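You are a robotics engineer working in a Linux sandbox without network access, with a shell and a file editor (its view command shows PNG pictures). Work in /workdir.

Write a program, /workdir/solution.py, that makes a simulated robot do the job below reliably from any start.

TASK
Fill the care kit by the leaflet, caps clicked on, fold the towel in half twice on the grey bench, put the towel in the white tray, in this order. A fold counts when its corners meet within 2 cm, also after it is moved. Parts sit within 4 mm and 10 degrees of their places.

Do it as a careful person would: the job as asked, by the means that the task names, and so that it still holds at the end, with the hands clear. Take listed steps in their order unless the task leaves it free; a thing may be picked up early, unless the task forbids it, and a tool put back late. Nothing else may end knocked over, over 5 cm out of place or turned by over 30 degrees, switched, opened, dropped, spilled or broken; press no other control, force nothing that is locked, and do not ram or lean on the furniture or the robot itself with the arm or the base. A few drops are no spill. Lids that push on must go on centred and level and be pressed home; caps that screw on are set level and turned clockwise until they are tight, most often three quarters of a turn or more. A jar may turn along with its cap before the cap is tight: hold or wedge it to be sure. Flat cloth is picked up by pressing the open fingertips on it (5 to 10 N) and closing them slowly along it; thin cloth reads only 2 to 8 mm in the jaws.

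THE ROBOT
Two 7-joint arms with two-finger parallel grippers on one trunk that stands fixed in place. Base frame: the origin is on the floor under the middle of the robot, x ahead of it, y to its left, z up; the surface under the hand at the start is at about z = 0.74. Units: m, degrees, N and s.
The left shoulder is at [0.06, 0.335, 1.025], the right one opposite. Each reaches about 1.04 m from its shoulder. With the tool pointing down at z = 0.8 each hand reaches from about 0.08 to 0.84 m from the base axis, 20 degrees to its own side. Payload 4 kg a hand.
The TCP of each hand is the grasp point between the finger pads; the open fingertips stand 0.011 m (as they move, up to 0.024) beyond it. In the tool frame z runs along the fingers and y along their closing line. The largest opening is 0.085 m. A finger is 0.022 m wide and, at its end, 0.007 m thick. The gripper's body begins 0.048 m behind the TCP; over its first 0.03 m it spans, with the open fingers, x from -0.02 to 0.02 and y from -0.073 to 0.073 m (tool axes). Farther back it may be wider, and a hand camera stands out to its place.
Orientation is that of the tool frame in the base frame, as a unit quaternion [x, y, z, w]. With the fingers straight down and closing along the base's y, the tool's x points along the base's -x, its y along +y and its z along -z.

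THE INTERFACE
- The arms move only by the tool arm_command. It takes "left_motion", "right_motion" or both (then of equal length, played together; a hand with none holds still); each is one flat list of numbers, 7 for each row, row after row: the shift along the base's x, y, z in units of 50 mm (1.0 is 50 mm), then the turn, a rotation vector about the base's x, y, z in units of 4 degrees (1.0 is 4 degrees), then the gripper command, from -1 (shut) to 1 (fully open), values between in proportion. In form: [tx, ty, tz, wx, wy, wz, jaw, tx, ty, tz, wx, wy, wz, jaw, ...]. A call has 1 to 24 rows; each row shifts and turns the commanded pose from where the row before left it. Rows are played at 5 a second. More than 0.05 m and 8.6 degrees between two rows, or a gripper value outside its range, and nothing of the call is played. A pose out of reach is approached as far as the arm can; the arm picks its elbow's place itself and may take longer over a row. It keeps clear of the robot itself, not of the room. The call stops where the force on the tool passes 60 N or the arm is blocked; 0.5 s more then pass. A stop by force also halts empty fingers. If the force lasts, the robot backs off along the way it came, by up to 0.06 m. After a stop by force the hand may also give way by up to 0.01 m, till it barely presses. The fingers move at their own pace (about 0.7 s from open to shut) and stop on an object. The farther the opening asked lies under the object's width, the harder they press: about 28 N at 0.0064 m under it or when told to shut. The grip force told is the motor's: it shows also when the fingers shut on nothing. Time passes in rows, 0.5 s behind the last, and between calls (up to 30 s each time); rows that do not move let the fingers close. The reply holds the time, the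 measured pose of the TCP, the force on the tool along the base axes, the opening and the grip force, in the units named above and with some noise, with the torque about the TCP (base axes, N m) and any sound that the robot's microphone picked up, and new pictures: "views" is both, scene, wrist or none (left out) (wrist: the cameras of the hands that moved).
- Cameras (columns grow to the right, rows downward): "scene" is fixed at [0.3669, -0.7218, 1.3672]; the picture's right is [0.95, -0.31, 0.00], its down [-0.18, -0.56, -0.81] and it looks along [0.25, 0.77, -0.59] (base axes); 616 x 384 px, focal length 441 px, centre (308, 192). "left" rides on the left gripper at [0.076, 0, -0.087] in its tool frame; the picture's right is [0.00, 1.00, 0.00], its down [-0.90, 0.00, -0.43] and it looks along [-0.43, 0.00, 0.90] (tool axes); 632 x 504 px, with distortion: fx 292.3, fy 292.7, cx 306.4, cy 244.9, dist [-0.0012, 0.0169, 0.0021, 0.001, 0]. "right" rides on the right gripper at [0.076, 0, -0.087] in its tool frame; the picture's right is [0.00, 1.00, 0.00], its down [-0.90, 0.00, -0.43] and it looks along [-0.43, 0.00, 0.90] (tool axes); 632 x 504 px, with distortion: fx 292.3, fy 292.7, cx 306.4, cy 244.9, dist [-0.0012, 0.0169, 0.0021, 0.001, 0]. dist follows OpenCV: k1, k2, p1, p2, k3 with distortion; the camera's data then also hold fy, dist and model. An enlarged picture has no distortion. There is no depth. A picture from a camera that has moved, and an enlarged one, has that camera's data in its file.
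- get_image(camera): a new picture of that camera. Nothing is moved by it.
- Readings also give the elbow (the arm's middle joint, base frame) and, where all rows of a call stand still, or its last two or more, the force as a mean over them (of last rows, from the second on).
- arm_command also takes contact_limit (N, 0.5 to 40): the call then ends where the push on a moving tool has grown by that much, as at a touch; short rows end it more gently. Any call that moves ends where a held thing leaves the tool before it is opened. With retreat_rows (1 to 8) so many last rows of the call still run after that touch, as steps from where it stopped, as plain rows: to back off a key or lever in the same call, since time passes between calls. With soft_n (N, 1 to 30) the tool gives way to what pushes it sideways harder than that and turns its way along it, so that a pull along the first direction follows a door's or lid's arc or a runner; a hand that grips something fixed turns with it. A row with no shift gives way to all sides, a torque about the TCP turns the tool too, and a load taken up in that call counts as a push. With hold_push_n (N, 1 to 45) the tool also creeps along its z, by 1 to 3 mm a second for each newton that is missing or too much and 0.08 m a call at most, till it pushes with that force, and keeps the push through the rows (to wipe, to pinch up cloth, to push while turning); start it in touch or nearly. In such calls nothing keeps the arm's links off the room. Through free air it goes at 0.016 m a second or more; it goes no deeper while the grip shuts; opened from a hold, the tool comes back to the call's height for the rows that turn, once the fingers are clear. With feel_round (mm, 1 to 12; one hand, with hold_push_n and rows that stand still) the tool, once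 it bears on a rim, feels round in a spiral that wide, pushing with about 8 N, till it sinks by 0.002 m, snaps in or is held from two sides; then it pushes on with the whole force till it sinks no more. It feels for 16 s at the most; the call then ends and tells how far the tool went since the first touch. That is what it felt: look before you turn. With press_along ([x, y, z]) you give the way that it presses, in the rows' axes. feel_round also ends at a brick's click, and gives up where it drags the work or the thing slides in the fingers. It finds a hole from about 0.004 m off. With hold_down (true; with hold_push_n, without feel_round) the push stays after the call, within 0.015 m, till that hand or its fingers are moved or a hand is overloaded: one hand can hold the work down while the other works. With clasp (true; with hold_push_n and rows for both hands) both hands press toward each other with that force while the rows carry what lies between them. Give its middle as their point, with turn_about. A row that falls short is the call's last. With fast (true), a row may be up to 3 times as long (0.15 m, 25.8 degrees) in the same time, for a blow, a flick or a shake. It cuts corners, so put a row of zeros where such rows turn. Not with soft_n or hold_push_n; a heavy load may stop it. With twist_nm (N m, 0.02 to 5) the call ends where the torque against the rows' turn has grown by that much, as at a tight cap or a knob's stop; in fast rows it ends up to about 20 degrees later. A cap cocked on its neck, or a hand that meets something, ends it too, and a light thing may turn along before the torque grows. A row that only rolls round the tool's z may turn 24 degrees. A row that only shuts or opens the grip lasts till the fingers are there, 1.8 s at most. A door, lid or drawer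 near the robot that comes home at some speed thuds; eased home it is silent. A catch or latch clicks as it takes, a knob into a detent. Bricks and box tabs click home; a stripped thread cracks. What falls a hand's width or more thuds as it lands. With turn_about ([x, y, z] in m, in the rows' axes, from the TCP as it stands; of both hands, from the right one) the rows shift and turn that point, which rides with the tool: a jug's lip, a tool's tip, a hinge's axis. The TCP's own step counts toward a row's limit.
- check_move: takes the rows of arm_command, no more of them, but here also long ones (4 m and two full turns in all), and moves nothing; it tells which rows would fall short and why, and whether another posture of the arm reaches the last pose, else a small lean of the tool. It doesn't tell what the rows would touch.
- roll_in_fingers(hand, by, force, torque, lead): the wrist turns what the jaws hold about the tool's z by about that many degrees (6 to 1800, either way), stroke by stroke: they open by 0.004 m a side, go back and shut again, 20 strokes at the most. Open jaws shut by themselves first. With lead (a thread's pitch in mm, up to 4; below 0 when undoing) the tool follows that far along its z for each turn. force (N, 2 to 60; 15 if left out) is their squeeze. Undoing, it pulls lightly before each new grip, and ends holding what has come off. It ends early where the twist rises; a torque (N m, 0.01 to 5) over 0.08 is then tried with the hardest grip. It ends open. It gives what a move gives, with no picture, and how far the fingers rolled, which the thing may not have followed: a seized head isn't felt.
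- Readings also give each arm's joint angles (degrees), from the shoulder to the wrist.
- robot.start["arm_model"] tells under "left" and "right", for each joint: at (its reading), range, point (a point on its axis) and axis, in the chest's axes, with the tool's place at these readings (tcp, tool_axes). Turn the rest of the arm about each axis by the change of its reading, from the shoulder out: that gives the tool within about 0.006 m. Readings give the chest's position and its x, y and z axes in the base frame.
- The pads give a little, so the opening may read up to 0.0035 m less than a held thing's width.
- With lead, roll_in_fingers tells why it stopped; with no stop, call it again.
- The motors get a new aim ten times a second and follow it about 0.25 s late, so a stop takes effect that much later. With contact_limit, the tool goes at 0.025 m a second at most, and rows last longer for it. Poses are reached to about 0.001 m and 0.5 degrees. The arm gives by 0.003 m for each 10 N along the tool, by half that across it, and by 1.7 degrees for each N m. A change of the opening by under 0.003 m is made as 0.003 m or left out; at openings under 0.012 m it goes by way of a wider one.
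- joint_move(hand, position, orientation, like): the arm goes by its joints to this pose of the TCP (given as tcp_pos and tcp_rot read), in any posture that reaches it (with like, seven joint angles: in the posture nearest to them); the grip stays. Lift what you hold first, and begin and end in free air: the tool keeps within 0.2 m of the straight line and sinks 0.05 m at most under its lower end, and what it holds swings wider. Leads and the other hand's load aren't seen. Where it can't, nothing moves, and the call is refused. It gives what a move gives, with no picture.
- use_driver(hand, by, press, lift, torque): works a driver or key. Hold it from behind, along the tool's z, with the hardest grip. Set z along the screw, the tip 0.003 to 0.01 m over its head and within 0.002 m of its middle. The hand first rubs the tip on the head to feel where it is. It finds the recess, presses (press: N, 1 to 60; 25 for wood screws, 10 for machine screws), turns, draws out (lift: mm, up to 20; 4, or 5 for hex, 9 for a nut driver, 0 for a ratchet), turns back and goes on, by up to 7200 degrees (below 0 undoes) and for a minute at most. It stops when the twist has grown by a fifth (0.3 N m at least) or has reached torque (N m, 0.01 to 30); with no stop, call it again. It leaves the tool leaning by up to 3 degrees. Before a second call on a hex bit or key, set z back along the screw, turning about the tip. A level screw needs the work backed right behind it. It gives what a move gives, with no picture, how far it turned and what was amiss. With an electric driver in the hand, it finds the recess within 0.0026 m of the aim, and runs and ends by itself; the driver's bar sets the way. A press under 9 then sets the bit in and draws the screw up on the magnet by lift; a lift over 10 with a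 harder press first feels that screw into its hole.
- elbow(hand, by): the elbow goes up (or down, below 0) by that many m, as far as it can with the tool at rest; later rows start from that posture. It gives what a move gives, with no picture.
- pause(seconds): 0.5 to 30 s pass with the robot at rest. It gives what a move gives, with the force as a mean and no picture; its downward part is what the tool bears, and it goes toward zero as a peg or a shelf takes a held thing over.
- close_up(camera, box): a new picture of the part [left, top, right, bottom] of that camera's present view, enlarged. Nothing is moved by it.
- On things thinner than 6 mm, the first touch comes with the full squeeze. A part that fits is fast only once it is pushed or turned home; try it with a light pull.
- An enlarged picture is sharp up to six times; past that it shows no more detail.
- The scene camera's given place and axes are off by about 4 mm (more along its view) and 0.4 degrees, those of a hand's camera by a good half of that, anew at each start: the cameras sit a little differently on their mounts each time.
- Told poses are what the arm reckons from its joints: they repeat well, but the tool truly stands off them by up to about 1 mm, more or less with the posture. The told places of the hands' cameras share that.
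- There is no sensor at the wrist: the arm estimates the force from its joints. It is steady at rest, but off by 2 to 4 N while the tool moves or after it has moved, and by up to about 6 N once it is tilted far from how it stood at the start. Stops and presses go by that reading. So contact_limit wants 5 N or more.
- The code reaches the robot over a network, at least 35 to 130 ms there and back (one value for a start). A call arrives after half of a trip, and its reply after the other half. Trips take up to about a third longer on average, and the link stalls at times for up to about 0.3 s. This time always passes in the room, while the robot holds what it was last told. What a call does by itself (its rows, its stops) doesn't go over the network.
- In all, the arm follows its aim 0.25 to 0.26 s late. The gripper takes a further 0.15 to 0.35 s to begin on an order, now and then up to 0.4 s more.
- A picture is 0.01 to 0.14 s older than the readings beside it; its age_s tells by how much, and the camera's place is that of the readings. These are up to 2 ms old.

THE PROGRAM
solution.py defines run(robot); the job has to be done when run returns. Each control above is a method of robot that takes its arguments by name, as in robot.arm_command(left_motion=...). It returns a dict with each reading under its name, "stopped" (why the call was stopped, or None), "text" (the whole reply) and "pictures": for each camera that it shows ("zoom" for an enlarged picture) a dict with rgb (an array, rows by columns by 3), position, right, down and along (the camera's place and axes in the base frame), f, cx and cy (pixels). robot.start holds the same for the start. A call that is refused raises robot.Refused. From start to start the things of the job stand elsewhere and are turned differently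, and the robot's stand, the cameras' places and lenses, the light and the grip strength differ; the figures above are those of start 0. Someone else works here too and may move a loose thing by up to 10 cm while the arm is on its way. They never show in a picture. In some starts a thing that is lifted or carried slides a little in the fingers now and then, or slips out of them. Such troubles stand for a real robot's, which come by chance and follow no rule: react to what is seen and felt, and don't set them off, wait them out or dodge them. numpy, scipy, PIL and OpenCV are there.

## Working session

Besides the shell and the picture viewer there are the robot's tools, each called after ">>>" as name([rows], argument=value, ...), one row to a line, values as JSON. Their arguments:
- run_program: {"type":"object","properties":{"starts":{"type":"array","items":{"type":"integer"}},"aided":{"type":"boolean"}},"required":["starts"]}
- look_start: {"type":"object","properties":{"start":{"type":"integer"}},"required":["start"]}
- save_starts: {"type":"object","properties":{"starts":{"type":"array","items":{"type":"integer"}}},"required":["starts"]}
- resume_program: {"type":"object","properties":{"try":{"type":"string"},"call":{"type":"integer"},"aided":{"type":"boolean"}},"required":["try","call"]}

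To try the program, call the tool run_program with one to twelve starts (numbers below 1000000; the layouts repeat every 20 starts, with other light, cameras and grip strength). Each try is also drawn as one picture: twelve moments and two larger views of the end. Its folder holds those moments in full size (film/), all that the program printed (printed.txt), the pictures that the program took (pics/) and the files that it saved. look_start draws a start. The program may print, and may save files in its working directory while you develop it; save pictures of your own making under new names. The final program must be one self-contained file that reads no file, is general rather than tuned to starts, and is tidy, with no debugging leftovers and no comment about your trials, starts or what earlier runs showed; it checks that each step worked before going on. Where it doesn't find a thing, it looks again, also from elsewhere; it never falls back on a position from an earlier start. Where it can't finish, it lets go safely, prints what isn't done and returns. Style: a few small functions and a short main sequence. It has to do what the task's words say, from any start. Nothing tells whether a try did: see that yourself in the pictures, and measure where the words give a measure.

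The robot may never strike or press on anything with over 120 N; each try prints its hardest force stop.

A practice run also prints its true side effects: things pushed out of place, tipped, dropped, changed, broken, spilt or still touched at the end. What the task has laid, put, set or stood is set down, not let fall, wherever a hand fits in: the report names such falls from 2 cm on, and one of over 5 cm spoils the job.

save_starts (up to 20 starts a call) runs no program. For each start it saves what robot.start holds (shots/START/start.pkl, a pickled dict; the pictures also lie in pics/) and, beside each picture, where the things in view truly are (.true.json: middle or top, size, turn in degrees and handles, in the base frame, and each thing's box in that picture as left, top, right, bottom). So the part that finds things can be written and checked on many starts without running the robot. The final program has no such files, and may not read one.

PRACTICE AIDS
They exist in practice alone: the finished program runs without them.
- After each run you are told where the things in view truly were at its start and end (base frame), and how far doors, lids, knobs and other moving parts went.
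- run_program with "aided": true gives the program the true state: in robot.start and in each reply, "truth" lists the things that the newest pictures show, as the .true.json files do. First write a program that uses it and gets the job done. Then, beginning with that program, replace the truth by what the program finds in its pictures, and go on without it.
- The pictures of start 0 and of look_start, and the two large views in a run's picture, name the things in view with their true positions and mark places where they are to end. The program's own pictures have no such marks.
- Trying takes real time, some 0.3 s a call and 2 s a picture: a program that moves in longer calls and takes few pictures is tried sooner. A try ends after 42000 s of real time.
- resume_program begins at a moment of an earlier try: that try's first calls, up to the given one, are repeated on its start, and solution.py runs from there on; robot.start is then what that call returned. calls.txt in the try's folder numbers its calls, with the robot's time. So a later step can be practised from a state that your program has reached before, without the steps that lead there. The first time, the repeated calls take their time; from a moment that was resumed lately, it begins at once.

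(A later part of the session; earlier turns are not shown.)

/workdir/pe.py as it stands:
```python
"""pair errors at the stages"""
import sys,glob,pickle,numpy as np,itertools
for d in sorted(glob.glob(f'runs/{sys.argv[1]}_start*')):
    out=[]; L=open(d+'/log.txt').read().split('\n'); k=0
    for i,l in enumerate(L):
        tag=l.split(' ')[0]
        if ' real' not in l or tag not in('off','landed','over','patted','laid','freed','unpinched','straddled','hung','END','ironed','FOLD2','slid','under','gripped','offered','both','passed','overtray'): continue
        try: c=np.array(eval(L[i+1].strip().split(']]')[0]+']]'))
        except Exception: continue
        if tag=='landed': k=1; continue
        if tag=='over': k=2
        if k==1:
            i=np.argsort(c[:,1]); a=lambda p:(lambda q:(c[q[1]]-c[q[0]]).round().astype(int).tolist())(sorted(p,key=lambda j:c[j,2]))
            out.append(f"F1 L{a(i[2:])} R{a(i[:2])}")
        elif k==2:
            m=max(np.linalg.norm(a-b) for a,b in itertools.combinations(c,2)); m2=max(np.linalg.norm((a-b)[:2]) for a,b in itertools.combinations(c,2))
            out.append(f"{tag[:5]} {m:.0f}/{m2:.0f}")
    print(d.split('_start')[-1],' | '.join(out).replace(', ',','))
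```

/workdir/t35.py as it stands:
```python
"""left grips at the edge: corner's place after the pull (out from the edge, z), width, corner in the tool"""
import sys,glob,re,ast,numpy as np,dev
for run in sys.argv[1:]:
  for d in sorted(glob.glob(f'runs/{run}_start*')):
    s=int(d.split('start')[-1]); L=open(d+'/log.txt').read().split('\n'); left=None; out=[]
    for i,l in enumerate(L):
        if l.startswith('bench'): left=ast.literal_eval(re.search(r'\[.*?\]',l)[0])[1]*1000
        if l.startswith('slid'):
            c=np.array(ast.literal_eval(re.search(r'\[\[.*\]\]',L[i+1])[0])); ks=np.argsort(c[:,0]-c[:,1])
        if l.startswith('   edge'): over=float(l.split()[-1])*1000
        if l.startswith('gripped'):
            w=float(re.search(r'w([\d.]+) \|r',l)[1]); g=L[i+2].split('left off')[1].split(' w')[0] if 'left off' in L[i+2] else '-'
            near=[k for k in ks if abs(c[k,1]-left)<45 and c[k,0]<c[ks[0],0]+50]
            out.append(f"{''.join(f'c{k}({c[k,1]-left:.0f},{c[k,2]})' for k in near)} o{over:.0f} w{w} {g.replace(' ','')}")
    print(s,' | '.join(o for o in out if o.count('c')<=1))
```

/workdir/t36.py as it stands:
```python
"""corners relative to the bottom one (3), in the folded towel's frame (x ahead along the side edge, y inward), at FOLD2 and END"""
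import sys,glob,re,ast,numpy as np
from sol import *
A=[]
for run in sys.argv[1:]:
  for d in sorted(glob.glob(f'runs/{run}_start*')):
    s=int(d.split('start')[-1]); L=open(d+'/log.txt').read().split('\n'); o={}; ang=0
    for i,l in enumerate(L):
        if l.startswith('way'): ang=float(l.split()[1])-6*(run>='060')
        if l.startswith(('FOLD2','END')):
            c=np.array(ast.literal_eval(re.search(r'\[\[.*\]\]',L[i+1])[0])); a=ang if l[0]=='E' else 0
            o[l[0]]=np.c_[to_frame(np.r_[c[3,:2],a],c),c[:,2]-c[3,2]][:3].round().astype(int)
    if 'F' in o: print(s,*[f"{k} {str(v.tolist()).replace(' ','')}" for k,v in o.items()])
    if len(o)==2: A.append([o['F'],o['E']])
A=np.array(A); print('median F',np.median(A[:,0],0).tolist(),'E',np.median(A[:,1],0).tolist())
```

>>> run_program(starts=[260,261,263,266,267,270,271,275,276,277,278,279], aided=true)

```text
start 260: the program ran to its end; ended at 647 s after 281 calls; force stops 0; side effects: none; picture: runs/061_start260/film.png
truly, at the start (base frame, m): white tray middle [0.571, -0.221, 0.751], turned 165.0 degrees; lens mist bottle middle [0.512, -0.21, 0.781], turned 165.0 degrees; black dust blower middle [0.622, -0.237, 0.79], turned 165.0 degrees; anti-fog dropper middle [0.643, -0.18, 0.774], turned 165.0 degrees; seal grease pot middle [0.585, -0.165, 0.761], turned 165.0 degrees; purple lens brush middle [0.527, -0.15, 0.773], turned 165.0 degrees; yellow swab tube middle [0.563, -0.223, 0.775], turned 165.0 degrees; blue mist cap middle [0.664, -0.128, 0.756], turned 165.0 degrees; green dropper cap middle [0.534, -0.094, 0.754], turned 165.0 degrees; orange grease lid middle [0.618, -0.116, 0.749], turned 165.0 degrees; purple brush cap middle [0.573, -0.104, 0.757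], turned 165.0 degrees; towel middle [0.605, 0.154, 0.766], its own corners [[0.695, 0.095, 0.742], [0.683, 0.203, 0.741], [0.529, 0.182, 0.741], [0.552, 0.093, 0.741]], 29% lying open; grey bench top [0.748, -0.236, 0.74], turned 90.0 degrees; white tray top [0.585, -0.168, 0.744], turned 165.0 degrees
truly, at the end (base frame, m): white tray middle [0.571, -0.221, 0.751], turned 165.0 degrees; lens mist bottle middle [0.603, -0.356, 0.783], turned 175.0 degrees; black dust blower middle [0.54, -0.34, 0.792], turned 166.0 degrees; anti-fog dropper middle [0.477, -0.324, 0.776], turned 165.0 degrees; seal grease pot middle [0.614, -0.306, 0.763], turned 167.0 degrees; purple lens brush middle [0.555, -0.287, 0.775], turned 167.0 degrees; yellow swab tube middle [0.491, -0.272, 0.777], turned 165.0 degrees; blue mist cap middle [0.603, -0.356, 0.812], turned 166.0 degrees; green dropper cap middle [0.477, -0.324, 0.8], turned 166.0 degrees; orange grease lid middle [0.614, -0.306, 0.78], turned 163.0 degrees; purple brush cap middle [0.555, -0.287, 0.795], turned 165.0 degrees; towel middle [0.588, -0.164, 0.752], its own corners [[0.535, -0.076, 0.749], [0.534, -0.082, 0.754], [0.545, -0.083, 0.751], [0.531, -0.088, 0.745]], 25% lying open; grey bench top [0.748, -0.236, 0.74], turned 90.0 degrees; white tray top [0.585, -0.168, 0.744], turned 165.0 degrees; care kit leaflet middle [0.873, -0.117, 0.873], turned -89.0 degrees

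start 261: the program ran to its end; ended at 617 s after 279 calls; force stops 0; side effects: none; picture: runs/061_start261/film.png
truly, at the start (base frame, m): white tray middle [0.536, -0.372, 0.751], turned 1.0 degrees; lens mist bottle middle [0.596, -0.367, 0.781], turned 1.0 degrees; black dust blower middle [0.482, -0.37, 0.79], turned 1.0 degrees; anti-fog dropper middle [0.477, -0.43, 0.774], turned 1.0 degrees; seal grease pot middle [0.537, -0.43, 0.761], turned 1.0 degrees; purple lens brush middle [0.597, -0.429, 0.773], turned 1.0 degrees; yellow swab tube middle [0.543, -0.368, 0.775], turned 1.0 degrees; blue mist cap middle [0.471, -0.486, 0.756], turned 1.0 degrees; green dropper cap middle [0.605, -0.485, 0.754], turned 1.0 degrees; orange grease lid middle [0.518, -0.486, 0.749], turned 1.0 degrees; purple brush cap middle [0.565, -0.486, 0.757], turned 1.0 degrees; towel middle [0.494, 0.056, 0.768], its own corners [[0.596, 0.022, 0.742], [0.56, 0.118, 0.741], [0.413, 0.06, 0.742], [0.461, -0.016, 0.741]], 29% lying open; grey bench top [0.648, -0.286, 0.74], turned 90.0 degrees; white tray top [0.537, -0.427, 0.744], turned 1.0 degrees; teal t-shirt middle [0.658, -0.806, 0.772], its own corners (two of the hem, then the upper outer ends) [[0.643, -0.72, 0.742], [0.661, -0.797, 0.741], [0.559, -0.854, 0.741], [0.732, -0.749, 0.741]], the middle of its top edge [0.63, -0.896, 0.742], 21% lying open
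truly, at the end (base frame, m): white tray middle [0.536, -0.372, 0.751], turned 0.0 degrees; lens mist bottle middle [0.47, -0.249, 0.783], turned 1.0 degrees; black dust blower middle [0.535, -0.248, 0.792], turned 0.0 degrees; anti-fog dropper middle [0.599, -0.247, 0.776], turned 1.0 degrees; seal grease pot middle [0.47, -0.303, 0.763], turned 7.0 degrees; purple lens brush middle [0.536, -0.303, 0.775], turned -2.0 degrees; yellow swab tube middle [0.598, -0.302, 0.777], turned 0.0 degrees; blue mist cap middle [0.47, -0.249, 0.812], turned 0.0 degrees; green dropper cap middle [0.599, -0.247, 0.8], turned 4.0 degrees; orange grease lid middle [0.47, -0.303, 0.78], turned 0.0 degrees; purple brush cap middle [0.536, -0.303, 0.795], turned -1.0 degrees; towel middle [0.54, -0.424, 0.752], its own corners [[0.46, -0.362, 0.749], [0.483, -0.367, 0.753], [0.474, -0.357, 0.756], [0.46, -0.363, 0.745]], 25% lying open; grey bench top [0.648, -0.286, 0.74], turned 90.0 degrees; white tray top [0.536, -0.427, 0.744], turned 0.0 degrees; care kit leaflet middle [0.772, -0.202, 0.873], turned -91.0 degrees

start 263: the program ran to its end; ended at 937 s after 421 calls; force stops 0; side effects: none; picture: runs/061_start263/film.png
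truly, at the start (base frame, m): white tray middle [0.532, -0.418, 0.751], turned -14.0 degrees; lens mist bottle middle [0.591, -0.428, 0.781], turned -14.0 degrees; black dust blower middle [0.48, -0.403, 0.79], turned -14.0 degrees; anti-fog dropper middle [0.46, -0.46, 0.774], turned -14.0 degrees; seal grease pot middle [0.518, -0.474, 0.761], turned -14.0 degrees; purple lens brush middle [0.577, -0.488, 0.773], turned -14.0 degrees; yellow swab tube middle [0.54, -0.416, 0.775], turned -14.0 degrees; blue mist cap middle [0.441, -0.513, 0.756], turned -14.0 degrees; green dropper cap middle [0.571, -0.545, 0.754], turned -14.0 degrees; orange grease lid middle [0.487, -0.524, 0.749], turned -14.0 degrees; purple brush cap middle [0.532, -0.535, 0.757], turned -14.0 degrees; towel middle [0.608, 0.063, 0.767], its own corners [[0.701, 0.018, 0.741], [0.673, 0.116, 0.741], [0.528, 0.081, 0.741], [0.565, -0.004, 0.741]], 29% lying open; grey bench top [0.748, -0.336, 0.74], turned 90.0 degrees; white tray top [0.519, -0.471, 0.744], turned -14.0 degrees
truly, at the end (base frame, m): white tray middle [0.523, -0.427, 0.751], turned -15.0 degrees; lens mist bottle middle [0.494, -0.29, 0.783], turned -14.0 degrees; black dust blower middle [0.555, -0.307, 0.792], turned -15.0 degrees; anti-fog dropper middle [0.617, -0.324, 0.776], turned -14.0 degrees; seal grease pot middle [0.478, -0.343, 0.763], turned -14.0 degrees; purple lens brush middle [0.541, -0.362, 0.775], turned -11.0 degrees; yellow swab tube middle [0.603, -0.375, 0.777], turned -14.0 degrees; blue mist cap middle [0.494, -0.29, 0.812], turned -14.0 degrees; green dropper cap middle [0.617, -0.324, 0.8], turned -15.0 degrees; orange grease lid middle [0.478, -0.343, 0.78], turned -15.0 degrees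; purple brush cap middle [0.541, -0.362, 0.795], turned -15.0 degrees; towel middle [0.518, -0.479, 0.752], its own corners [[0.43, -0.526, 0.745], [0.431, -0.515, 0.757], [0.426, -0.526, 0.746], [0.446, -0.53, 0.747]], 27% lying open; grey bench top [0.748, -0.336, 0.74], turned 90.0 degrees; white tray top [0.509, -0.48, 0.744], turned -15.0 degrees

start 266: the program ran to its end; ended at 629 s after 278 calls; force stops 0; side effects: none; picture: runs/061_start266/film.png
truly, at the start (base frame, m): white tray middle [0.565, -0.218, 0.751], turned -14.0 degrees; lens mist bottle middle [0.624, -0.229, 0.781], turned -14.0 degrees; black dust blower middle [0.513, -0.203, 0.79], turned -14.0 degrees; anti-fog dropper middle [0.493, -0.259, 0.774], turned -14.0 degrees; seal grease pot middle [0.551, -0.274, 0.761], turned -14.0 degrees; purple lens brush middle [0.609, -0.289, 0.773], turned -14.0 degrees; yellow swab tube middle [0.573, -0.216, 0.775], turned -14.0 degrees; blue mist cap middle [0.473, -0.312, 0.756], turned -14.0 degrees; green dropper cap middle [0.603, -0.345, 0.754], turned -14.0 degrees; orange grease lid middle [0.519, -0.324, 0.749], turned -14.0 degrees; purple brush cap middle [0.564, -0.335, 0.757], turned -14.0 degrees; towel middle [0.511, 0.222, 0.769], its own corners [[0.609, 0.171, 0.744], [0.582, 0.27, 0.741], [0.433, 0.236, 0.742], [0.469, 0.169, 0.741]], 29% lying open; grey bench top [0.748, -0.186, 0.74], turned 90.0 degrees; white tray top [0.552, -0.271, 0.744], turned -14.0 degrees
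truly, at the end (base frame, m): white tray middle [0.563, -0.217, 0.751], turned -14.0 degrees; lens mist bottle middle [0.532, -0.08, 0.783], turned -14.0 degrees; black dust blower middle [0.594, -0.097, 0.792], turned -14.0 degrees; anti-fog dropper middle [0.656, -0.112, 0.776], turned -14.0 degrees; seal grease pot middle [0.519, -0.133, 0.763], turned -14.0 degrees; purple lens brush middle [0.58, -0.151, 0.775], turned -2.0 degrees; yellow swab tube middle [0.642, -0.164, 0.777], turned -15.0 degrees; blue mist cap middle [0.532, -0.08, 0.812], turned -14.0 degrees; green dropper cap middle [0.656, -0.112, 0.8], turned -12.0 degrees; orange grease lid middle [0.519, -0.133, 0.78], turned -13.0 degrees; purple brush cap middle [0.58, -0.151, 0.795], turned -14.0 degrees; towel middle [0.553, -0.272, 0.751], its own corners [[0.47, -0.318, 0.747], [0.472, -0.322, 0.753], [0.467, -0.318, 0.753], [0.472, -0.329, 0.745]], 26% lying open; grey bench top [0.748, -0.186, 0.74], turned 90.0 degrees; white tray top [0.549, -0.27, 0.744], turned -14.0 degrees; care kit leaflet middle [0.868, -0.064, 0.873], turned -91.0 degrees

start 267: the program ran to its end; ended at 217 s after 64 calls; force stops 0; side effects: none; picture: runs/061_start267/film.png
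truly, at the start (base frame, m): white tray middle [0.628, -0.425, 0.751], turned 75.0 degrees; lens mist bottle middle [0.639, -0.366, 0.781], turned 75.0 degrees; black dust blower middle [0.612, -0.477, 0.79], turned 75.0 degrees; anti-fog dropper middle [0.669, -0.498, 0.774], turned 75.0 degrees; seal grease pot middle [0.684, -0.44, 0.761], turned 75.0 degrees; purple lens brush middle [0.699, -0.382, 0.773], turned 75.0 degrees; yellow swab tube middle [0.626, -0.417, 0.775], turned 75.0 degrees; blue mist cap middle [0.722, -0.518, 0.756], turned 75.0 degrees; green dropper cap middle [0.755, -0.388, 0.754], turned 75.0 degrees; orange grease lid middle [0.734, -0.472, 0.749], turned 75.0 degrees; purple brush cap middle [0.745, -0.427, 0.757], turned 75.0 degrees; towel middle [0.546, 0.017, 0.77], its own corners [[0.637, -0.042, 0.745], [0.622, 0.064, 0.741], [0.468, 0.039, 0.742], [0.494, -0.046, 0.741]], 28% lying open; grey bench top [0.798, -0.386, 0.74], turned 90.0 degrees; white tray top [0.681, -0.439, 0.744], turned 75.0 degrees
truly, at the end (base frame, m): white tray middle [0.628, -0.425, 0.751], turned 75.0 degrees; lens mist bottle middle [0.492, -0.456, 0.783], turned 75.0 degrees; black dust blower middle [0.621, -0.393, 0.766], turned 179.0 degrees; anti-fog dropper middle [0.669, -0.498, 0.774], turned 75.0 degrees; seal grease pot middle [0.684, -0.44, 0.761], turned 75.0 degrees; purple lens brush middle [0.699, -0.382, 0.773], turned 75.0 degrees; yellow swab tube middle [0.67, -0.385, 0.757], turned 149.0 degrees; blue mist cap middle [0.722, -0.518, 0.756], turned 75.0 degrees; green dropper cap middle [0.755, -0.388, 0.754], turned 75.0 degrees; orange grease lid middle [0.733, -0.472, 0.749], turned 75.0 degrees; purple brush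 cap middle [0.745, -0.427, 0.757], turned 75.0 degrees; towel middle [0.546, 0.017, 0.77], its own corners [[0.637, -0.042, 0.745], [0.622, 0.064, 0.741], [0.468, 0.039, 0.742], [0.494, -0.046, 0.741]], 28% lying open; grey bench top [0.798, -0.386, 0.74], turned 90.0 degrees; white tray top [0.681, -0.439, 0.744], turned 75.0 degrees; care kit leaflet middle [0.918, -0.25, 0.873], turned -90.0 degrees

start 270: the program ran to its end; ended at 635 s after 278 calls; force stops 0; side effects: none; picture: runs/061_start270/film.png
truly, at the start (base frame, m): white tray middle [0.36, -0.478, 0.751], turned 17.0 degrees; lens mist bottle middle [0.416, -0.456, 0.781], turned 17.0 degrees; black dust blower middle [0.308, -0.492, 0.79], turned 17.0 degrees; anti-fog dropper middle [0.32, -0.551, 0.774], turned 17.0 degrees; seal grease pot middle [0.377, -0.533, 0.761], turned 17.0 degrees; purple lens brush middle [0.435, -0.516, 0.773], turned 17.0 degrees; yellow swab tube middle [0.366, -0.472, 0.775], turned 17.0 degrees; blue mist cap middle [0.33, -0.606, 0.756], turned 17.0 degrees; green dropper cap middle [0.459, -0.567, 0.754], turned 17.0 degrees; orange grease lid middle [0.375, -0.592, 0.749], turned 17.0 degrees; purple brush cap middle [0.42, -0.579, 0.757], turned 17.0 degrees; towel middle [0.396, -0.045, 0.769], its own corners [[0.502, -0.065, 0.744], [0.443, 0.029, 0.741], [0.315, -0.055, 0.741], [0.375, -0.122, 0.741]], 28% lying open; grey bench top [0.598, -0.386, 0.74], turned 90.0 degrees; white tray top [0.376, -0.53, 0.744], turned 17.0 degrees; care kit leaflet middle [0.721, -0.253, 0.873], turned -98.0 degrees
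truly, at the end (base frame, m): white tray middle [0.36, -0.478, 0.751], turned 17.0 degrees; lens mist bottle middle [0.262, -0.379, 0.783], turned 18.0 degrees; black dust blower middle [0.325, -0.36, 0.792], turned 18.0 degrees; anti-fog dropper middle [0.385, -0.341, 0.776], turned 17.0 degrees; seal grease pot middle [0.279, -0.429, 0.763], turned 15.0 degrees; purple lens brush middle [0.341, -0.414, 0.775], turned 19.0 degrees; yellow swab tube middle [0.4, -0.392, 0.777], turned 17.0 degrees; blue mist cap middle [0.262, -0.379, 0.812], turned 16.0 degrees; green dropper cap middle [0.385, -0.341, 0.8], turned 17.0 degrees; orange grease lid middle [0.279, -0.429, 0.78], turned 16.0 degrees; purple brush cap middle [0.341, -0.414, 0.795], turned 18.0 degrees; towel middle [0.379, -0.53, 0.754], its own corners [[0.33, -0.617, 0.75], [0.324, -0.611, 0.751], [0.322, -0.609, 0.752], [0.334, -0.618, 0.745]], 25% lying open; grey bench top [0.598, -0.386, 0.74], turned 90.0 degrees; white tray top [0.376, -0.531, 0.744], turned 17.0 degrees

start 271: the program ran to its end; ended at 639 s after 289 calls; force stops 0; side effects: none; picture: runs/061_start271/film.png
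truly, at the start (base frame, m): white tray middle [0.417, -0.382, 0.751], turned 165.0 degrees; lens mist bottle middle [0.358, -0.371, 0.781], turned 165.0 degrees; black dust blower middle [0.469, -0.398, 0.79], turned 165.0 degrees; anti-fog dropper middle [0.49, -0.342, 0.774], turned 165.0 degrees; seal grease pot middle [0.432, -0.326, 0.761], turned 165.0 degrees; purple lens brush middle [0.374, -0.311, 0.773], turned 165.0 degrees; yellow swab tube middle [0.409, -0.384, 0.775], turned 165.0 degrees; blue mist cap middle [0.51, -0.289, 0.756], turned 165.0 degrees; green dropper cap middle [0.381, -0.255, 0.754], turned 165.0 degrees; orange grease lid middle [0.465, -0.277, 0.749], turned 165.0 degrees; purple brush cap middle [0.42, -0.265, 0.757], turned 165.0 degrees; towel middle [0.366, 0.024, 0.766], its own corners [[0.445, -0.044, 0.741], [0.458, 0.054, 0.741], [0.29, 0.058, 0.741], [0.308, -0.03, 0.741]], 28% lying open; grey bench top [0.598, -0.386, 0.74], turned 90.0 degrees; white tray top [0.431, -0.329, 0.744], turned 165.0 degrees; care kit leaflet middle [0.726, -0.322, 0.873], turned -86.0 degrees
truly, at the end (base frame, m): white tray middle [0.417, -0.382, 0.751], turned 165.0 degrees; lens mist bottle middle [0.448, -0.518, 0.783], turned 164.0 degrees; black dust blower middle [0.385, -0.501, 0.792], turned 165.0 degrees; anti-fog dropper middle [0.323, -0.485, 0.776], turned 166.0 degrees; seal grease pot middle [0.461, -0.466, 0.763], turned 165.0 degrees; purple lens brush middle [0.401, -0.448, 0.775], turned 166.0 degrees; yellow swab tube middle [0.338, -0.434, 0.777], turned 165.0 degrees; blue mist cap middle [0.448, -0.518, 0.812], turned 165.0 degrees; green dropper cap middle [0.323, -0.485, 0.8], turned 165.0 degrees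; orange grease lid middle [0.461, -0.466, 0.78], turned 165.0 degrees; purple brush cap middle [0.401, -0.448, 0.795], turned 165.0 degrees; towel middle [0.43, -0.331, 0.752], its own corners [[0.515, -0.284, 0.748], [0.516, -0.285, 0.75], [0.52, -0.29, 0.75], [0.508, -0.27, 0.745]], 26% lying open; grey bench top [0.598, -0.386, 0.74], turned 90.0 degrees; white tray top [0.432, -0.329, 0.744], turned 165.0 degrees; care kit leaflet middle [0.726, -0.322, 0.873], turned -86.0 degrees

start 275: the program ran to its end; ended at 889 s after 411 calls; force stops 0; side effects: none; picture: runs/061_start275/film.png
truly, at the start (base frame, m): white tray middle [0.511, -0.341, 0.751], turned -175.0 degrees; lens mist bottle middle [0.452, -0.35, 0.781], turned -175.0 degrees; black dust blower middle [0.565, -0.338, 0.79], turned -175.0 degrees; anti-fog dropper middle [0.566, -0.278, 0.774], turned -175.0 degrees; seal grease pot middle [0.506, -0.283, 0.761], turned -175.0 degrees; purple lens brush middle [0.447, -0.288, 0.773], turned -175.0 degrees; yellow swab tube middle [0.504, -0.345, 0.775], turned -175.0 degrees; blue mist cap middle [0.568, -0.222, 0.756], turned -175.0 degrees; green dropper cap middle [0.434, -0.233, 0.754], turned -175.0 degrees; orange grease lid middle [0.521, -0.226, 0.749], turned -175.0 degrees; purple brush cap middle [0.474, -0.229, 0.757], turned -175.0 degrees; towel middle [0.483, 0.056, 0.769], its own corners [[0.567, -0.013, 0.741], [0.558, 0.096, 0.741], [0.41, 0.082, 0.742], [0.431, 0.009, 0.741]], 29% lying open; grey bench top [0.648, -0.336, 0.74], turned 90.0 degrees; white tray top [0.507, -0.286, 0.744], turned -175.0 degrees; care kit leaflet middle [0.773, -0.239, 0.873], turned -85.0 degrees
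truly, at the end (base frame, m): white tray middle [0.51, -0.341, 0.751], turned -175.0 degrees; lens mist bottle middle [0.584, -0.46, 0.783], turned -175.0 degrees; black dust blower middle [0.521, -0.464, 0.792], turned -175.0 degrees; anti-fog dropper middle [0.455, -0.471, 0.776], turned -176.0 degrees; seal grease pot middle [0.578, -0.405, 0.763], turned -169.0 degrees; purple lens brush middle [0.516, -0.409, 0.775], turned -176.0 degrees; yellow swab tube middle [0.451, -0.416, 0.777], turned -175.0 degrees; blue mist cap middle [0.584, -0.46, 0.812], turned -175.0 degrees; green dropper cap middle [0.455, -0.471, 0.8], turned -175.0 degrees; orange grease lid middle [0.578, -0.405, 0.78], turned -176.0 degrees; purple brush cap middle [0.516, -0.409, 0.795], turned -175.0 degrees; towel middle [0.505, -0.285, 0.752], its own corners [[0.572, -0.217, 0.755], [0.56, -0.223, 0.754], [0.578, -0.216, 0.761], [0.558, -0.205, 0.745]], 26% lying open; grey bench top [0.648, -0.336, 0.74], turned 90.0 degrees; white tray top [0.505, -0.286, 0.744], turned -175.0 degrees; care kit leaflet middle [0.773, -0.239, 0.873], turned -85.0 degrees

start 276: the program ran to its end; ended at 211 s after 77 calls; force stops 0; side effects: none; picture: runs/061_start276/film.png
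truly, at the start (base frame, m): white tray middle [0.538, -0.286, 0.751], turned -148.0 degrees; lens mist bottle middle [0.489, -0.321, 0.781], turned -148.0 degrees; black dust blower middle [0.585, -0.26, 0.79], turned -148.0 degrees; anti-fog dropper middle [0.559, -0.205, 0.774], turned -148.0 degrees; seal grease pot middle [0.508, -0.237, 0.761], turned -148.0 degrees; purple lens brush middle [0.457, -0.269, 0.773], turned -148.0 degrees; yellow swab tube middle [0.534, -0.293, 0.775], turned -148.0 degrees; blue mist cap middle [0.534, -0.155, 0.756], turned -148.0 degrees; green dropper cap middle [0.42, -0.225, 0.754], turned -148.0 degrees; orange grease lid middle [0.494, -0.18, 0.749], turned -148.0 degrees; purple brush cap middle [0.454, -0.204, 0.757], turned -148.0 degrees; towel middle [0.635, 0.043, 0.769], its own corners [[0.728, -0.009, 0.744], [0.707, 0.091, 0.741], [0.554, 0.055, 0.742], [0.591, -0.025, 0.741]], 28% lying open; grey bench top [0.748, -0.336, 0.74], turned 90.0 degrees; white tray top [0.509, -0.24, 0.744], turned -148.0 degrees
truly, at the end (base frame, m): white tray middle [0.538, -0.286, 0.751], turned -148.0 degrees; lens mist bottle middle [0.657, -0.357, 0.783], turned -148.0 degrees; black dust blower middle [0.604, -0.391, 0.792], turned -148.0 degrees; anti-fog dropper middle [0.55, -0.425, 0.776], turned -148.0 degrees; seal grease pot middle [0.508, -0.237, 0.761], turned -148.0 degrees; purple lens brush middle [0.528, -0.261, 0.754], turned 106.0 degrees; yellow swab tube middle [0.521, -0.379, 0.777], turned -148.0 degrees; blue mist cap middle [0.534, -0.155, 0.756], turned -148.0 degrees; green dropper cap middle [0.42, -0.225, 0.754], turned -148.0 degrees; orange grease lid middle [0.494, -0.179, 0.749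], turned -148.0 degrees; purple brush cap middle [0.454, -0.204, 0.757], turned -148.0 degrees; towel middle [0.635, 0.043, 0.769], its own corners [[0.728, -0.009, 0.744], [0.707, 0.091, 0.741], [0.554, 0.055, 0.742], [0.591, -0.025, 0.741]], 28% lying open; grey bench top [0.748, -0.336, 0.74], turned 90.0 degrees; white tray top [0.509, -0.24, 0.744], turned -148.0 degrees; care kit leaflet middle [0.868, -0.2, 0.873], turned -90.0 degrees

start 277: the program ran to its end; ended at 595 s after 279 calls; force stops 0; side effects: none; picture: runs/061_start277/film.png
truly, at the start (base frame, m): white tray middle [0.55, -0.323, 0.751], turned 31.0 degrees; lens mist bottle middle [0.599, -0.288, 0.781], turned 31.0 degrees; black dust blower middle [0.503, -0.349, 0.79], turned 31.0 degrees; anti-fog dropper middle [0.529, -0.404, 0.774], turned 31.0 degrees; seal grease pot middle [0.58, -0.372, 0.761], turned 31.0 degrees; purple lens brush middle [0.632, -0.341, 0.773], turned 31.0 degrees; yellow swab tube middle [0.554, -0.316, 0.775], turned 31.0 degrees; blue mist cap middle [0.553, -0.454, 0.756], turned 31.0 degrees; green dropper cap middle [0.667, -0.385, 0.754], turned 31.0 degrees; orange grease lid middle [0.593, -0.43, 0.749], turned 31.0 degrees; purple brush cap middle [0.633, -0.406, 0.757], turned 31.0 degrees; towel middle [0.6, 0.142, 0.771], its own corners [[0.697, 0.094, 0.744], [0.667, 0.192, 0.741], [0.521, 0.15, 0.742], [0.561, 0.069, 0.741]], 28% lying open; grey bench top [0.748, -0.236, 0.74], turned 90.0 degrees; white tray top [0.579, -0.37, 0.744], turned 31.0 degrees
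truly, at the end (base frame, m): white tray middle [0.55, -0.323, 0.751], turned 31.0 degrees; lens mist bottle middle [0.431, -0.25, 0.783], turned 31.0 degrees; black dust blower middle [0.486, -0.217, 0.792], turned 31.0 degrees; anti-fog dropper middle [0.541, -0.184, 0.776], turned 31.0 degrees; seal grease pot middle [0.459, -0.296, 0.763], turned 32.0 degrees; purple lens brush middle [0.516, -0.265, 0.775], turned 31.0 degrees; yellow swab tube middle [0.569, -0.231, 0.777], turned 31.0 degrees; blue mist cap middle [0.431, -0.25, 0.812], turned 31.0 degrees; green dropper cap middle [0.541, -0.184, 0.8], turned 31.0 degrees; orange grease lid middle [0.459, -0.296, 0.78], turned 31.0 degrees; purple brush cap middle [0.516, -0.265, 0.795], turned 31.0 degrees; towel middle [0.577, -0.372, 0.753], its own corners [[0.489, -0.343, 0.749], [0.484, -0.353, 0.753], [0.483, -0.346, 0.754], [0.491, -0.347, 0.745]], 25% lying open; grey bench top [0.748, -0.236, 0.74], turned 90.0 degrees; white tray top [0.579, -0.37, 0.744], turned 31.0 degrees; care kit leaflet middle [0.872, -0.126, 0.873], turned -99.0 degrees

start 278: the program ran to its end; ended at 586 s after 274 calls; force stops 0; side effects: none; picture: runs/061_start278/film.png
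truly, at the start (base frame, m): white tray middle [0.531, -0.253, 0.751], turned -8.0 degrees; lens mist bottle middle [0.591, -0.258, 0.781], turned -8.0 degrees; black dust blower middle [0.478, -0.243, 0.79], turned -8.0 degrees; anti-fog dropper middle [0.463, -0.301, 0.774], turned -8.0 degrees; seal grease pot middle [0.523, -0.31, 0.761], turned -8.0 degrees; purple lens brush middle [0.582, -0.319, 0.773], turned -8.0 degrees; yellow swab tube middle [0.539, -0.25, 0.775], turned -8.0 degrees; blue mist cap middle [0.449, -0.356, 0.756], turned -8.0 degrees; green dropper cap middle [0.582, -0.376, 0.754], turned -8.0 degrees; orange grease lid middle [0.495, -0.363, 0.749], turned -8.0 degrees; purple brush cap middle [0.542, -0.37, 0.757], turned -8.0 degrees; towel middle [0.437, 0.196, 0.77], its own corners [[0.532, 0.142, 0.745], [0.509, 0.238, 0.741], [0.358, 0.21, 0.742], [0.391, 0.128, 0.741]], 29% lying open; grey bench top [0.648, -0.186, 0.74], turned 90.0 degrees; white tray top [0.523, -0.307, 0.744], turned -8.0 degrees; care kit leaflet middle [0.773, -0.064, 0.873], turned -88.0 degrees
truly, at the end (base frame, m): white tray middle [0.531, -0.253, 0.751], turned -9.0 degrees; lens mist bottle middle [0.486, -0.121, 0.783], turned -8.0 degrees; black dust blower middle [0.549, -0.13, 0.792], turned -8.0 degrees; anti-fog dropper middle [0.612, -0.14, 0.776], turned -7.0 degrees; seal grease pot middle [0.478, -0.173, 0.763], turned -8.0 degrees; purple lens brush middle [0.541, -0.184, 0.775], turned -9.0 degrees; yellow swab tube middle [0.604, -0.193, 0.777], turned -9.0 degrees; blue mist cap middle [0.486, -0.121, 0.812], turned -8.0 degrees; green dropper cap middle [0.612, -0.14, 0.8], turned -8.0 degrees; orange grease lid middle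 [0.478, -0.173, 0.78], turned -8.0 degrees; purple brush cap middle [0.541, -0.184, 0.795], turned -7.0 degrees; towel middle [0.524, -0.306, 0.753], its own corners [[0.447, -0.373, 0.747], [0.449, -0.365, 0.754], [0.448, -0.359, 0.752], [0.461, -0.381, 0.745]], 26% lying open; grey bench top [0.648, -0.186, 0.74], turned 90.0 degrees; white tray top [0.523, -0.307, 0.744], turned -9.0 degrees; care kit leaflet middle [0.773, -0.064, 0.873], turned -88.0 degrees

start 279: the program ran to its end; ended at 611 s after 281 calls; force stops 0; side effects: none; picture: runs/061_start279/film.png
truly, at the start (base frame, m): white tray middle [0.488, -0.366, 0.751], turned -21.0 degrees; lens mist bottle middle [0.545, -0.384, 0.781], turned -21.0 degrees; black dust blower middle [0.438, -0.345, 0.79], turned -21.0 degrees; anti-fog dropper middle [0.411, -0.399, 0.774], turned -21.0 degrees; seal grease pot middle [0.467, -0.42, 0.761], turned -21.0 degrees; purple lens brush middle [0.523, -0.442, 0.773], turned -21.0 degrees; yellow swab tube middle [0.496, -0.365, 0.775], turned -21.0 degrees; blue mist cap middle [0.386, -0.449, 0.756], turned -21.0 degrees; green dropper cap middle [0.511, -0.497, 0.754], turned -21.0 degrees; orange grease lid middle [0.43, -0.466, 0.749], turned -21.0 degrees; purple brush cap middle [0.473, -0.482, 0.757], turned -21.0 degrees; towel middle [0.466, 0.15, 0.767], its own corners [[0.542, 0.08, 0.746], [0.562, 0.176, 0.741], [0.393, 0.19, 0.741], [0.406, 0.098, 0.741]], 29% lying open; grey bench top [0.648, -0.286, 0.74], turned 90.0 degrees; white tray top [0.468, -0.417, 0.744], turned -21.0 degrees
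truly, at the end (base frame, m): white tray middle [0.488, -0.366, 0.751], turned -21.0 degrees; lens mist bottle middle [0.472, -0.228, 0.783], turned -21.0 degrees; black dust blower middle [0.532, -0.251, 0.792], turned -21.0 degrees; anti-fog dropper middle [0.593, -0.273, 0.776], turned -21.0 degrees; seal grease pot middle [0.453, -0.277, 0.763], turned -23.0 degrees; purple lens brush middle [0.513, -0.302, 0.775], turned -21.0 degrees; yellow swab tube middle [0.573, -0.323, 0.777], turned -21.0 degrees; blue mist cap middle [0.472, -0.228, 0.812], turned -20.0 degrees; green dropper cap middle [0.593, -0.273, 0.8], turned -19.0 degrees; orange grease lid middle [0.453, -0.277, 0.78], turned -18.0 degrees; purple brush cap middle [0.513, -0.302, 0.795], turned -19.0 degrees; towel middle [0.469, -0.418, 0.752], its own corners [[0.377, -0.459, 0.747], [0.38, -0.458, 0.749], [0.379, -0.455, 0.751], [0.383, -0.465, 0.745]], 25% lying open; grey bench top [0.648, -0.286, 0.74], turned 90.0 degrees; white tray top [0.468, -0.417, 0.744], turned -21.0 degrees; care kit leaflet middle [0.77, -0.181, 0.873], turned -95.0 degrees
```

```bash
cd /workdir; python3 pe.py 061; python3 t35.py 061; python3 t33.py 061; python3 t36.py 061
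```

```text
260 F1 L[0,5,0] R[0,7,6] | F1 L[-1,-5,3] R[1,6,6] | F1 L[-1,-5,1] R[1,6,6] | F1 L[-2,-4,1] R[1,6,6] | over 20/6 | off 9/8 | FOLD2 9/8 | slid 14/12 | under 14/10 | gripp 17/9 | offer 20/19 | both 11/11 | passe 11/10 | overt 10/10 | laid 11/10 | off 16/15 | END 16/15
261 F1 L[9,-12,1] R[5,3,11] | F1 L[9,-9,10] R[5,3,11] | F1 L[8,-13,3] R[5,3,11] | F1 L[7,-13,4] R[5,3,11] | over 32/18 | off 18/17 | FOLD2 18/17 | slid 28/19 | under 22/16 | gripp 23/16 | offer 31/31 | both 18/11 | passe 18/11 | overt 18/8 | laid 19/15 | off 25/24 | END 25/24
263 F1 L[4,2,10] R[18,0,2] | F1 L[1,18,14] R[18,0,2] | F1 L[-6,3,10] R[18,0,2] | F1 L[-9,0,15] R[18,0,2] | over 35/17 | off 19/19 | FOLD2 19/19 | slid 19/18 | under 19/19 | gripp 20/19 | offer 22/18 | both 20/17 | passe 18/16 | overt 20/16 | laid 21/20 | off 23/21 | END 23/21
266 F1 L[8,2,1] R[2,7,4] | F1 L[-7,0,0] R[2,7,3] | F1 L[7,0,3] R[2,7,3] | F1 L[7,0,3] R[2,7,3] | over 30/7 | off 11/10 | FOLD2 11/10 | slid 29/23 | under 21/9 | gripp 27/10 | offer 27/26 | both 11/11 | passe 9/8 | overt 10/9 | laid 10/8 | off 14/12 | END 14/12
267 
270 F1 L[3,0,2] R[3,1,9] | F1 L[1,-1,2] R[2,1,9] | F1 L[1,-2,2] R[2,1,9] | F1 L[0,-1,2] R[2,1,9] | over 26/5 | off 11/4 | FOLD2 11/4 | slid 22/19 | under 15/6 | gripp 20/4 | offer 29/28 | both 10/10 | passe 7/6 | overt 9/9 | laid 10/10 | off 17/15 | END 17/15
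271 F1 L[3,0,5] R[0,7,9] | F1 L[3,1,1] R[0,7,9] | F1 L[2,0,4] R[0,7,9] | F1 L[7,1,5] R[0,7,9] | over 25/6 | off 8/7 | FOLD2 8/7 | slid 23/19 | under 16/6 | gripp 30/4 | offer 20/19 | both 12/12 | passe 10/9 | overt 17/16 | laid 18/18 | off 24/23 | END 24/23
275 F1 L[-20,2,2] R[-2,5,9] | F1 L[19,-6,1] R[-2,5,9] | F1 L[19,-4,6] R[-2,5,9] | F1 L[19,-6,4] R[-2,5,9] | over 23/18 | off 20/20 | FOLD2 20/20 | slid 27/23 | under 20/19 | gripp 25/20 | offer 22/19 | both 21/10 | passe 20/10 | overt 21/10 | laid 21/19 | off 28/23 | END 28/23
276 
277 F1 L[5,0,2] R[-7,8,1] | F1 L[4,-1,2] R[-6,8,1] | F1 L[3,-1,2] R[-6,8,1] | F1 L[9,-1,2] R[-6,8,1] | over 25/11 | off 15/14 | FOLD2 15/14 | slid 20/15 | under 16/12 | gripp 21/10 | offer 18/16 | both 8/8 | passe 9/8 | overt 7/7 | laid 9/9 | off 12/11 | END 12/11
278 F1 L[-2,-4,1] R[-10,9,6] | F1 L[-2,-3,2] R[-9,9,6] | F1 L[3,4,0] R[-9,9,6] | F1 L[2,3,0] R[-9,9,6] | over 26/16 | off 19/18 | FOLD2 19/18 | slid 22/21 | under 27/18 | gripp 30/17 | offer 30/26 | both 20/20 | passe 21/21 | overt 22/22 | laid 24/23 | off 26/26 | END 26/26
279 F1 L[4,-1,4] R[-1,7,6] | F1 L[3,1,3] R[-1,7,6] | F1 L[2,-1,4] R[-1,7,6] | F1 L[2,-1,3] R[-1,7,6] | over 35/7 | off 8/6 | FOLD2 8/6 | slid 21/16 | under 17/6 | gripp 18/5 | offer 20/20 | both 6/6 | passe 6/6 | overt 6/6 | laid 9/9 | off 12/11 | END 12/11
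260 c2(24,-12) o23 w2.2 [[-33,2,-24]] | c1(11,-14) o8 w2.2 [[-17,-1,-25]]
261 c2(22,-1) o23 w2.0 [[-35,0,-19]] | c1(10,-12) o15 w1.5 [[-11,-2,-11]]
263 c2(25,-4) o24 w1.6 [[-33,0,-20]] | c1(10,-9) o19 w0.0 - | c1(-13,17) o17 w0.0 - | c1(-28,16) o14 w0.0 - | c1(19,-15) o26 w2.0 [[-25,-5,-17]] | c2(16,1) o16 w1.6 [[-18,0,-11]]
266 c2(26,-6) o23 w1.5 [[-36,-1,-23]] | c1(10,-8) o15 w2.1 [[-8,-1,-19]]
267 
270 c2(26,-4) o25 w1.5 [[-38,0,-24]] | c1(8,-13) o16 w1.5 [[-9,1,-24]]
271 c2(25,-2) o24 w1.7 [[-35,0,-22]] | c1(14,-11) o13 w1.7 [[-11,0,-25]]
275 c1(10,-22) o20 w1.6 [[-25,-10,-20]] | c2(22,-4) o21 w1.9 [[-32,-3,-21]] | c1(8,-6) o18 w1.9 [[-3,0,-14]]
276 
277 c2(25,-8) o23 w1.5 [[-34,0,-24]] | c1(9,-10) o17 w2.0 [[-17,-1,-23]]
278 c2(25,-8) o23 w1.6 [[-33,2,-24]] | c1(14,-11) o21 w1.6 [[-17,0,-29]]
279 c2(24,-6) o24 w2.0 [[-34,0,-22]] | c1(16,-6) o15 w2.0 [[-14,1,-24]]
260 R: grip -27,5,-21 est 3,0 c3moved 4,-1,0 landed 7,14,27 off 0,7,6 | L: grip -17,-1,-25 est -1,0 c2moved -1,0,-2 landed 7,2,24 off 0,5,0 span 0.25
      F2 grip [[-56, -7, -19], [-58, -5, -15]] w 2.5  err [[-1, -2], [-2, -8]] over -3,0,20 -4,4,18 off -3,-4,7 -4,4,6 c3 moved -25,43,0
261 R: grip -28,-4,-24 est 3,0 c3moved 1,0,0 landed 13,13,33 off 5,3,11 | L: grip -11,-2,-11 est 2,1 c2moved 0,-1,-1 landed 14,-14,18 off 9,-12,1 span 0.242
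      F2 grip [[-48, -3, -11], [-55, -10, -22]] w 2.4  err [[0, -1], [-5, -4]] over 5,16,19 -1,4,32 off 7,14,9 -3,2,14 c3 moved -10,48,0
263 R: grip -21,2,-19 est 1,0 c3moved -32,-17,-83 landed -18,-9,-24 off -18,0,-2 | L: grip -18,0,-11 est 0,1 c2moved -30,7,-68 landed -7,2,-17 off -4,-2,-10 span 0.253
      F2 grip [[-45, -6, -26], [-54, 8, -31]] w 4.0  err [[-1, 0], [-19, 0]] over -9,4,33 -17,-4,20 off -15,1,11 -18,-6,0 c3 moved -8,72,-1
266 R: grip -25,5,-19 est 2,-1 c3moved 0,-1,0 landed 10,9,24 off 2,7,4 | L: grip -8,-1,-19 est 1,0 c2moved 0,0,0 landed 16,-1,21 off 8,2,1 span 0.252
      F2 grip [[-49, -8, -24], [-56, -11, -23]] w 2.4  err [[-1, -3], [-3, -10]] over 3,4,27 -2,2,30 off 4,-2,8 -3,-1,9 c3 moved -42,60,0
270 R: grip -32,4,-26 est 6,1 c3moved 0,0,0 landed 21,17,41 off 3,1,9 | L: grip -9,1,-24 est 0,-1 c2moved 0,0,-4 landed 17,-3,25 off 3,0,2 span 0.248
      F2 grip [[-58, -6, -22], [-58, -8, -22]] w 2.8  err [[0, -1], [-2, -2]] over -3,3,21 1,0,26 off -3,0,8 -4,0,10 c3 moved -16,64,0
271 R: grip -29,2,-22 est 4,2 c3moved 0,-1,0 landed 12,9,24 off 0,7,9 | L: grip -11,0,-25 est 1,-1 c2moved 0,0,0 landed 13,-5,27 off 3,0,5 span 0.243
      F2 grip [[-50, -5, -25], [-57, -9, -22]] w 2.5  err [[-2, -2], [-2, -9]] over 1,1,18 -3,0,25 off 1,-2,5 -4,0,4 c3 moved -8,49,0
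275 R: grip -27,0,-20 est 2,1 c3moved 4,-2,0 landed 9,15,29 off -2,5,9 | L: grip -3,0,-14 est 2,-2 c2moved -1,0,1 landed 24,-6,16 off 20,-2,-2 span 0.246
      F2 grip [[-39, 0, -18], [-58, -5, -23]] w 2.4  err [[-1, -2], [1, -7]] over 15,1,17 1,-9,18 off 16,0,9 -2,-8,6 c3 moved -22,48,0
277 R: grip -27,3,-20 est 4,-1 c3moved 9,-2,0 landed 5,13,24 off -7,8,1 | L: grip -17,-1,-23 est 2,1 c2moved -2,-1,-1 landed 10,-4,26 off 5,0,2 span 0.247
      F2 grip [[-47, -6, -20], [-56, -8, -21]] w 2.4  err [[-3, -1], [3, -9]] over 1,-2,20 -4,-4,24 off -1,-7,7 -5,-5,8 c3 moved -33,49,0
278 R: grip -30,8,-22 est 5,-1 c3moved 13,-3,0 landed -2,16,30 off -10,9,6 | L: grip -17,0,-29 est -1,0 c2moved -2,-2,-2 landed 9,1,29 off 2,4,-1 span 0.245
      F2 grip [[-57, -9, -20], [-59, -8, -18]] w 2.4  err [[-9, 9], [0, 0]] over -10,11,19 -10,12,21 off -11,9,8 -13,12,8 c3 moved -22,47,0
279 R: grip -29,1,-21 est 1,-1 c3moved 0,0,0 landed 12,14,31 off -1,7,6 | L: grip -14,1,-24 est 1,1 c2moved -1,0,0 landed 11,-5,27 off 4,-1,4 span 0.244
      F2 grip [[-53, -4, -23], [-55, -7, -23]] w 2.3  err [[0, -2], [1, -9]] over 1,1,21 -2,7,34 off 0,-2,6 -2,0,8 c3 moved -15,47,0
260 F [[-6,2,3],[-3,-4,7],[-4,4,6]] E [[-13,-1,4],[-7,1,9],[-10,11,6]]
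261 F [[-1,-1,4],[7,14,9],[-3,2,14]] E [[-1,0,4],[2,23,8],[-7,13,11]]
263 F [[-17,0,-1],[-15,1,11],[-18,-6,0]] E [[-16,-2,-2],[-19,9,10],[-20,-3,-1]]
266 F [[0,7,3],[4,-2,8],[-3,-1,9]] E [[-6,10,2],[-2,7,8],[-8,9,8]]
270 F [[-1,1,6],[-3,0,8],[-4,0,10]] E [[-4,2,5],[-8,9,6],[-10,11,7]]
271 F [[-1,5,2],[1,-2,5],[-4,0,4]] E [[-12,11,3],[-13,11,5],[-18,14,5]]
275 F [[-3,3,4],[16,0,9],[-2,-8,6]] E [[-14,12,10],[-2,18,9],[-20,11,16]]
277 F [[-7,6,2],[-1,-7,7],[-5,-5,8]] E [[-4,0,4],[2,-9,8],[-4,-7,9]]
278 F [[-14,7,3],[-11,9,8],[-13,12,8]] E [[-16,4,2],[-16,12,9],[-18,18,7]]
279 F [[-4,2,3],[0,-2,6],[-2,0,8]] E [[-8,3,2],[-6,5,4],[-8,7,6]]
median F [[-3.5, 2.5, 3.0], [-0.5, -1.0, 8.0], [-4.0, 0.0, 8.0]] E [[-10.0, 2.5, 3.5], [-6.5, 9.0, 8.0], [-10.0, 11.0, 7.0]]
```

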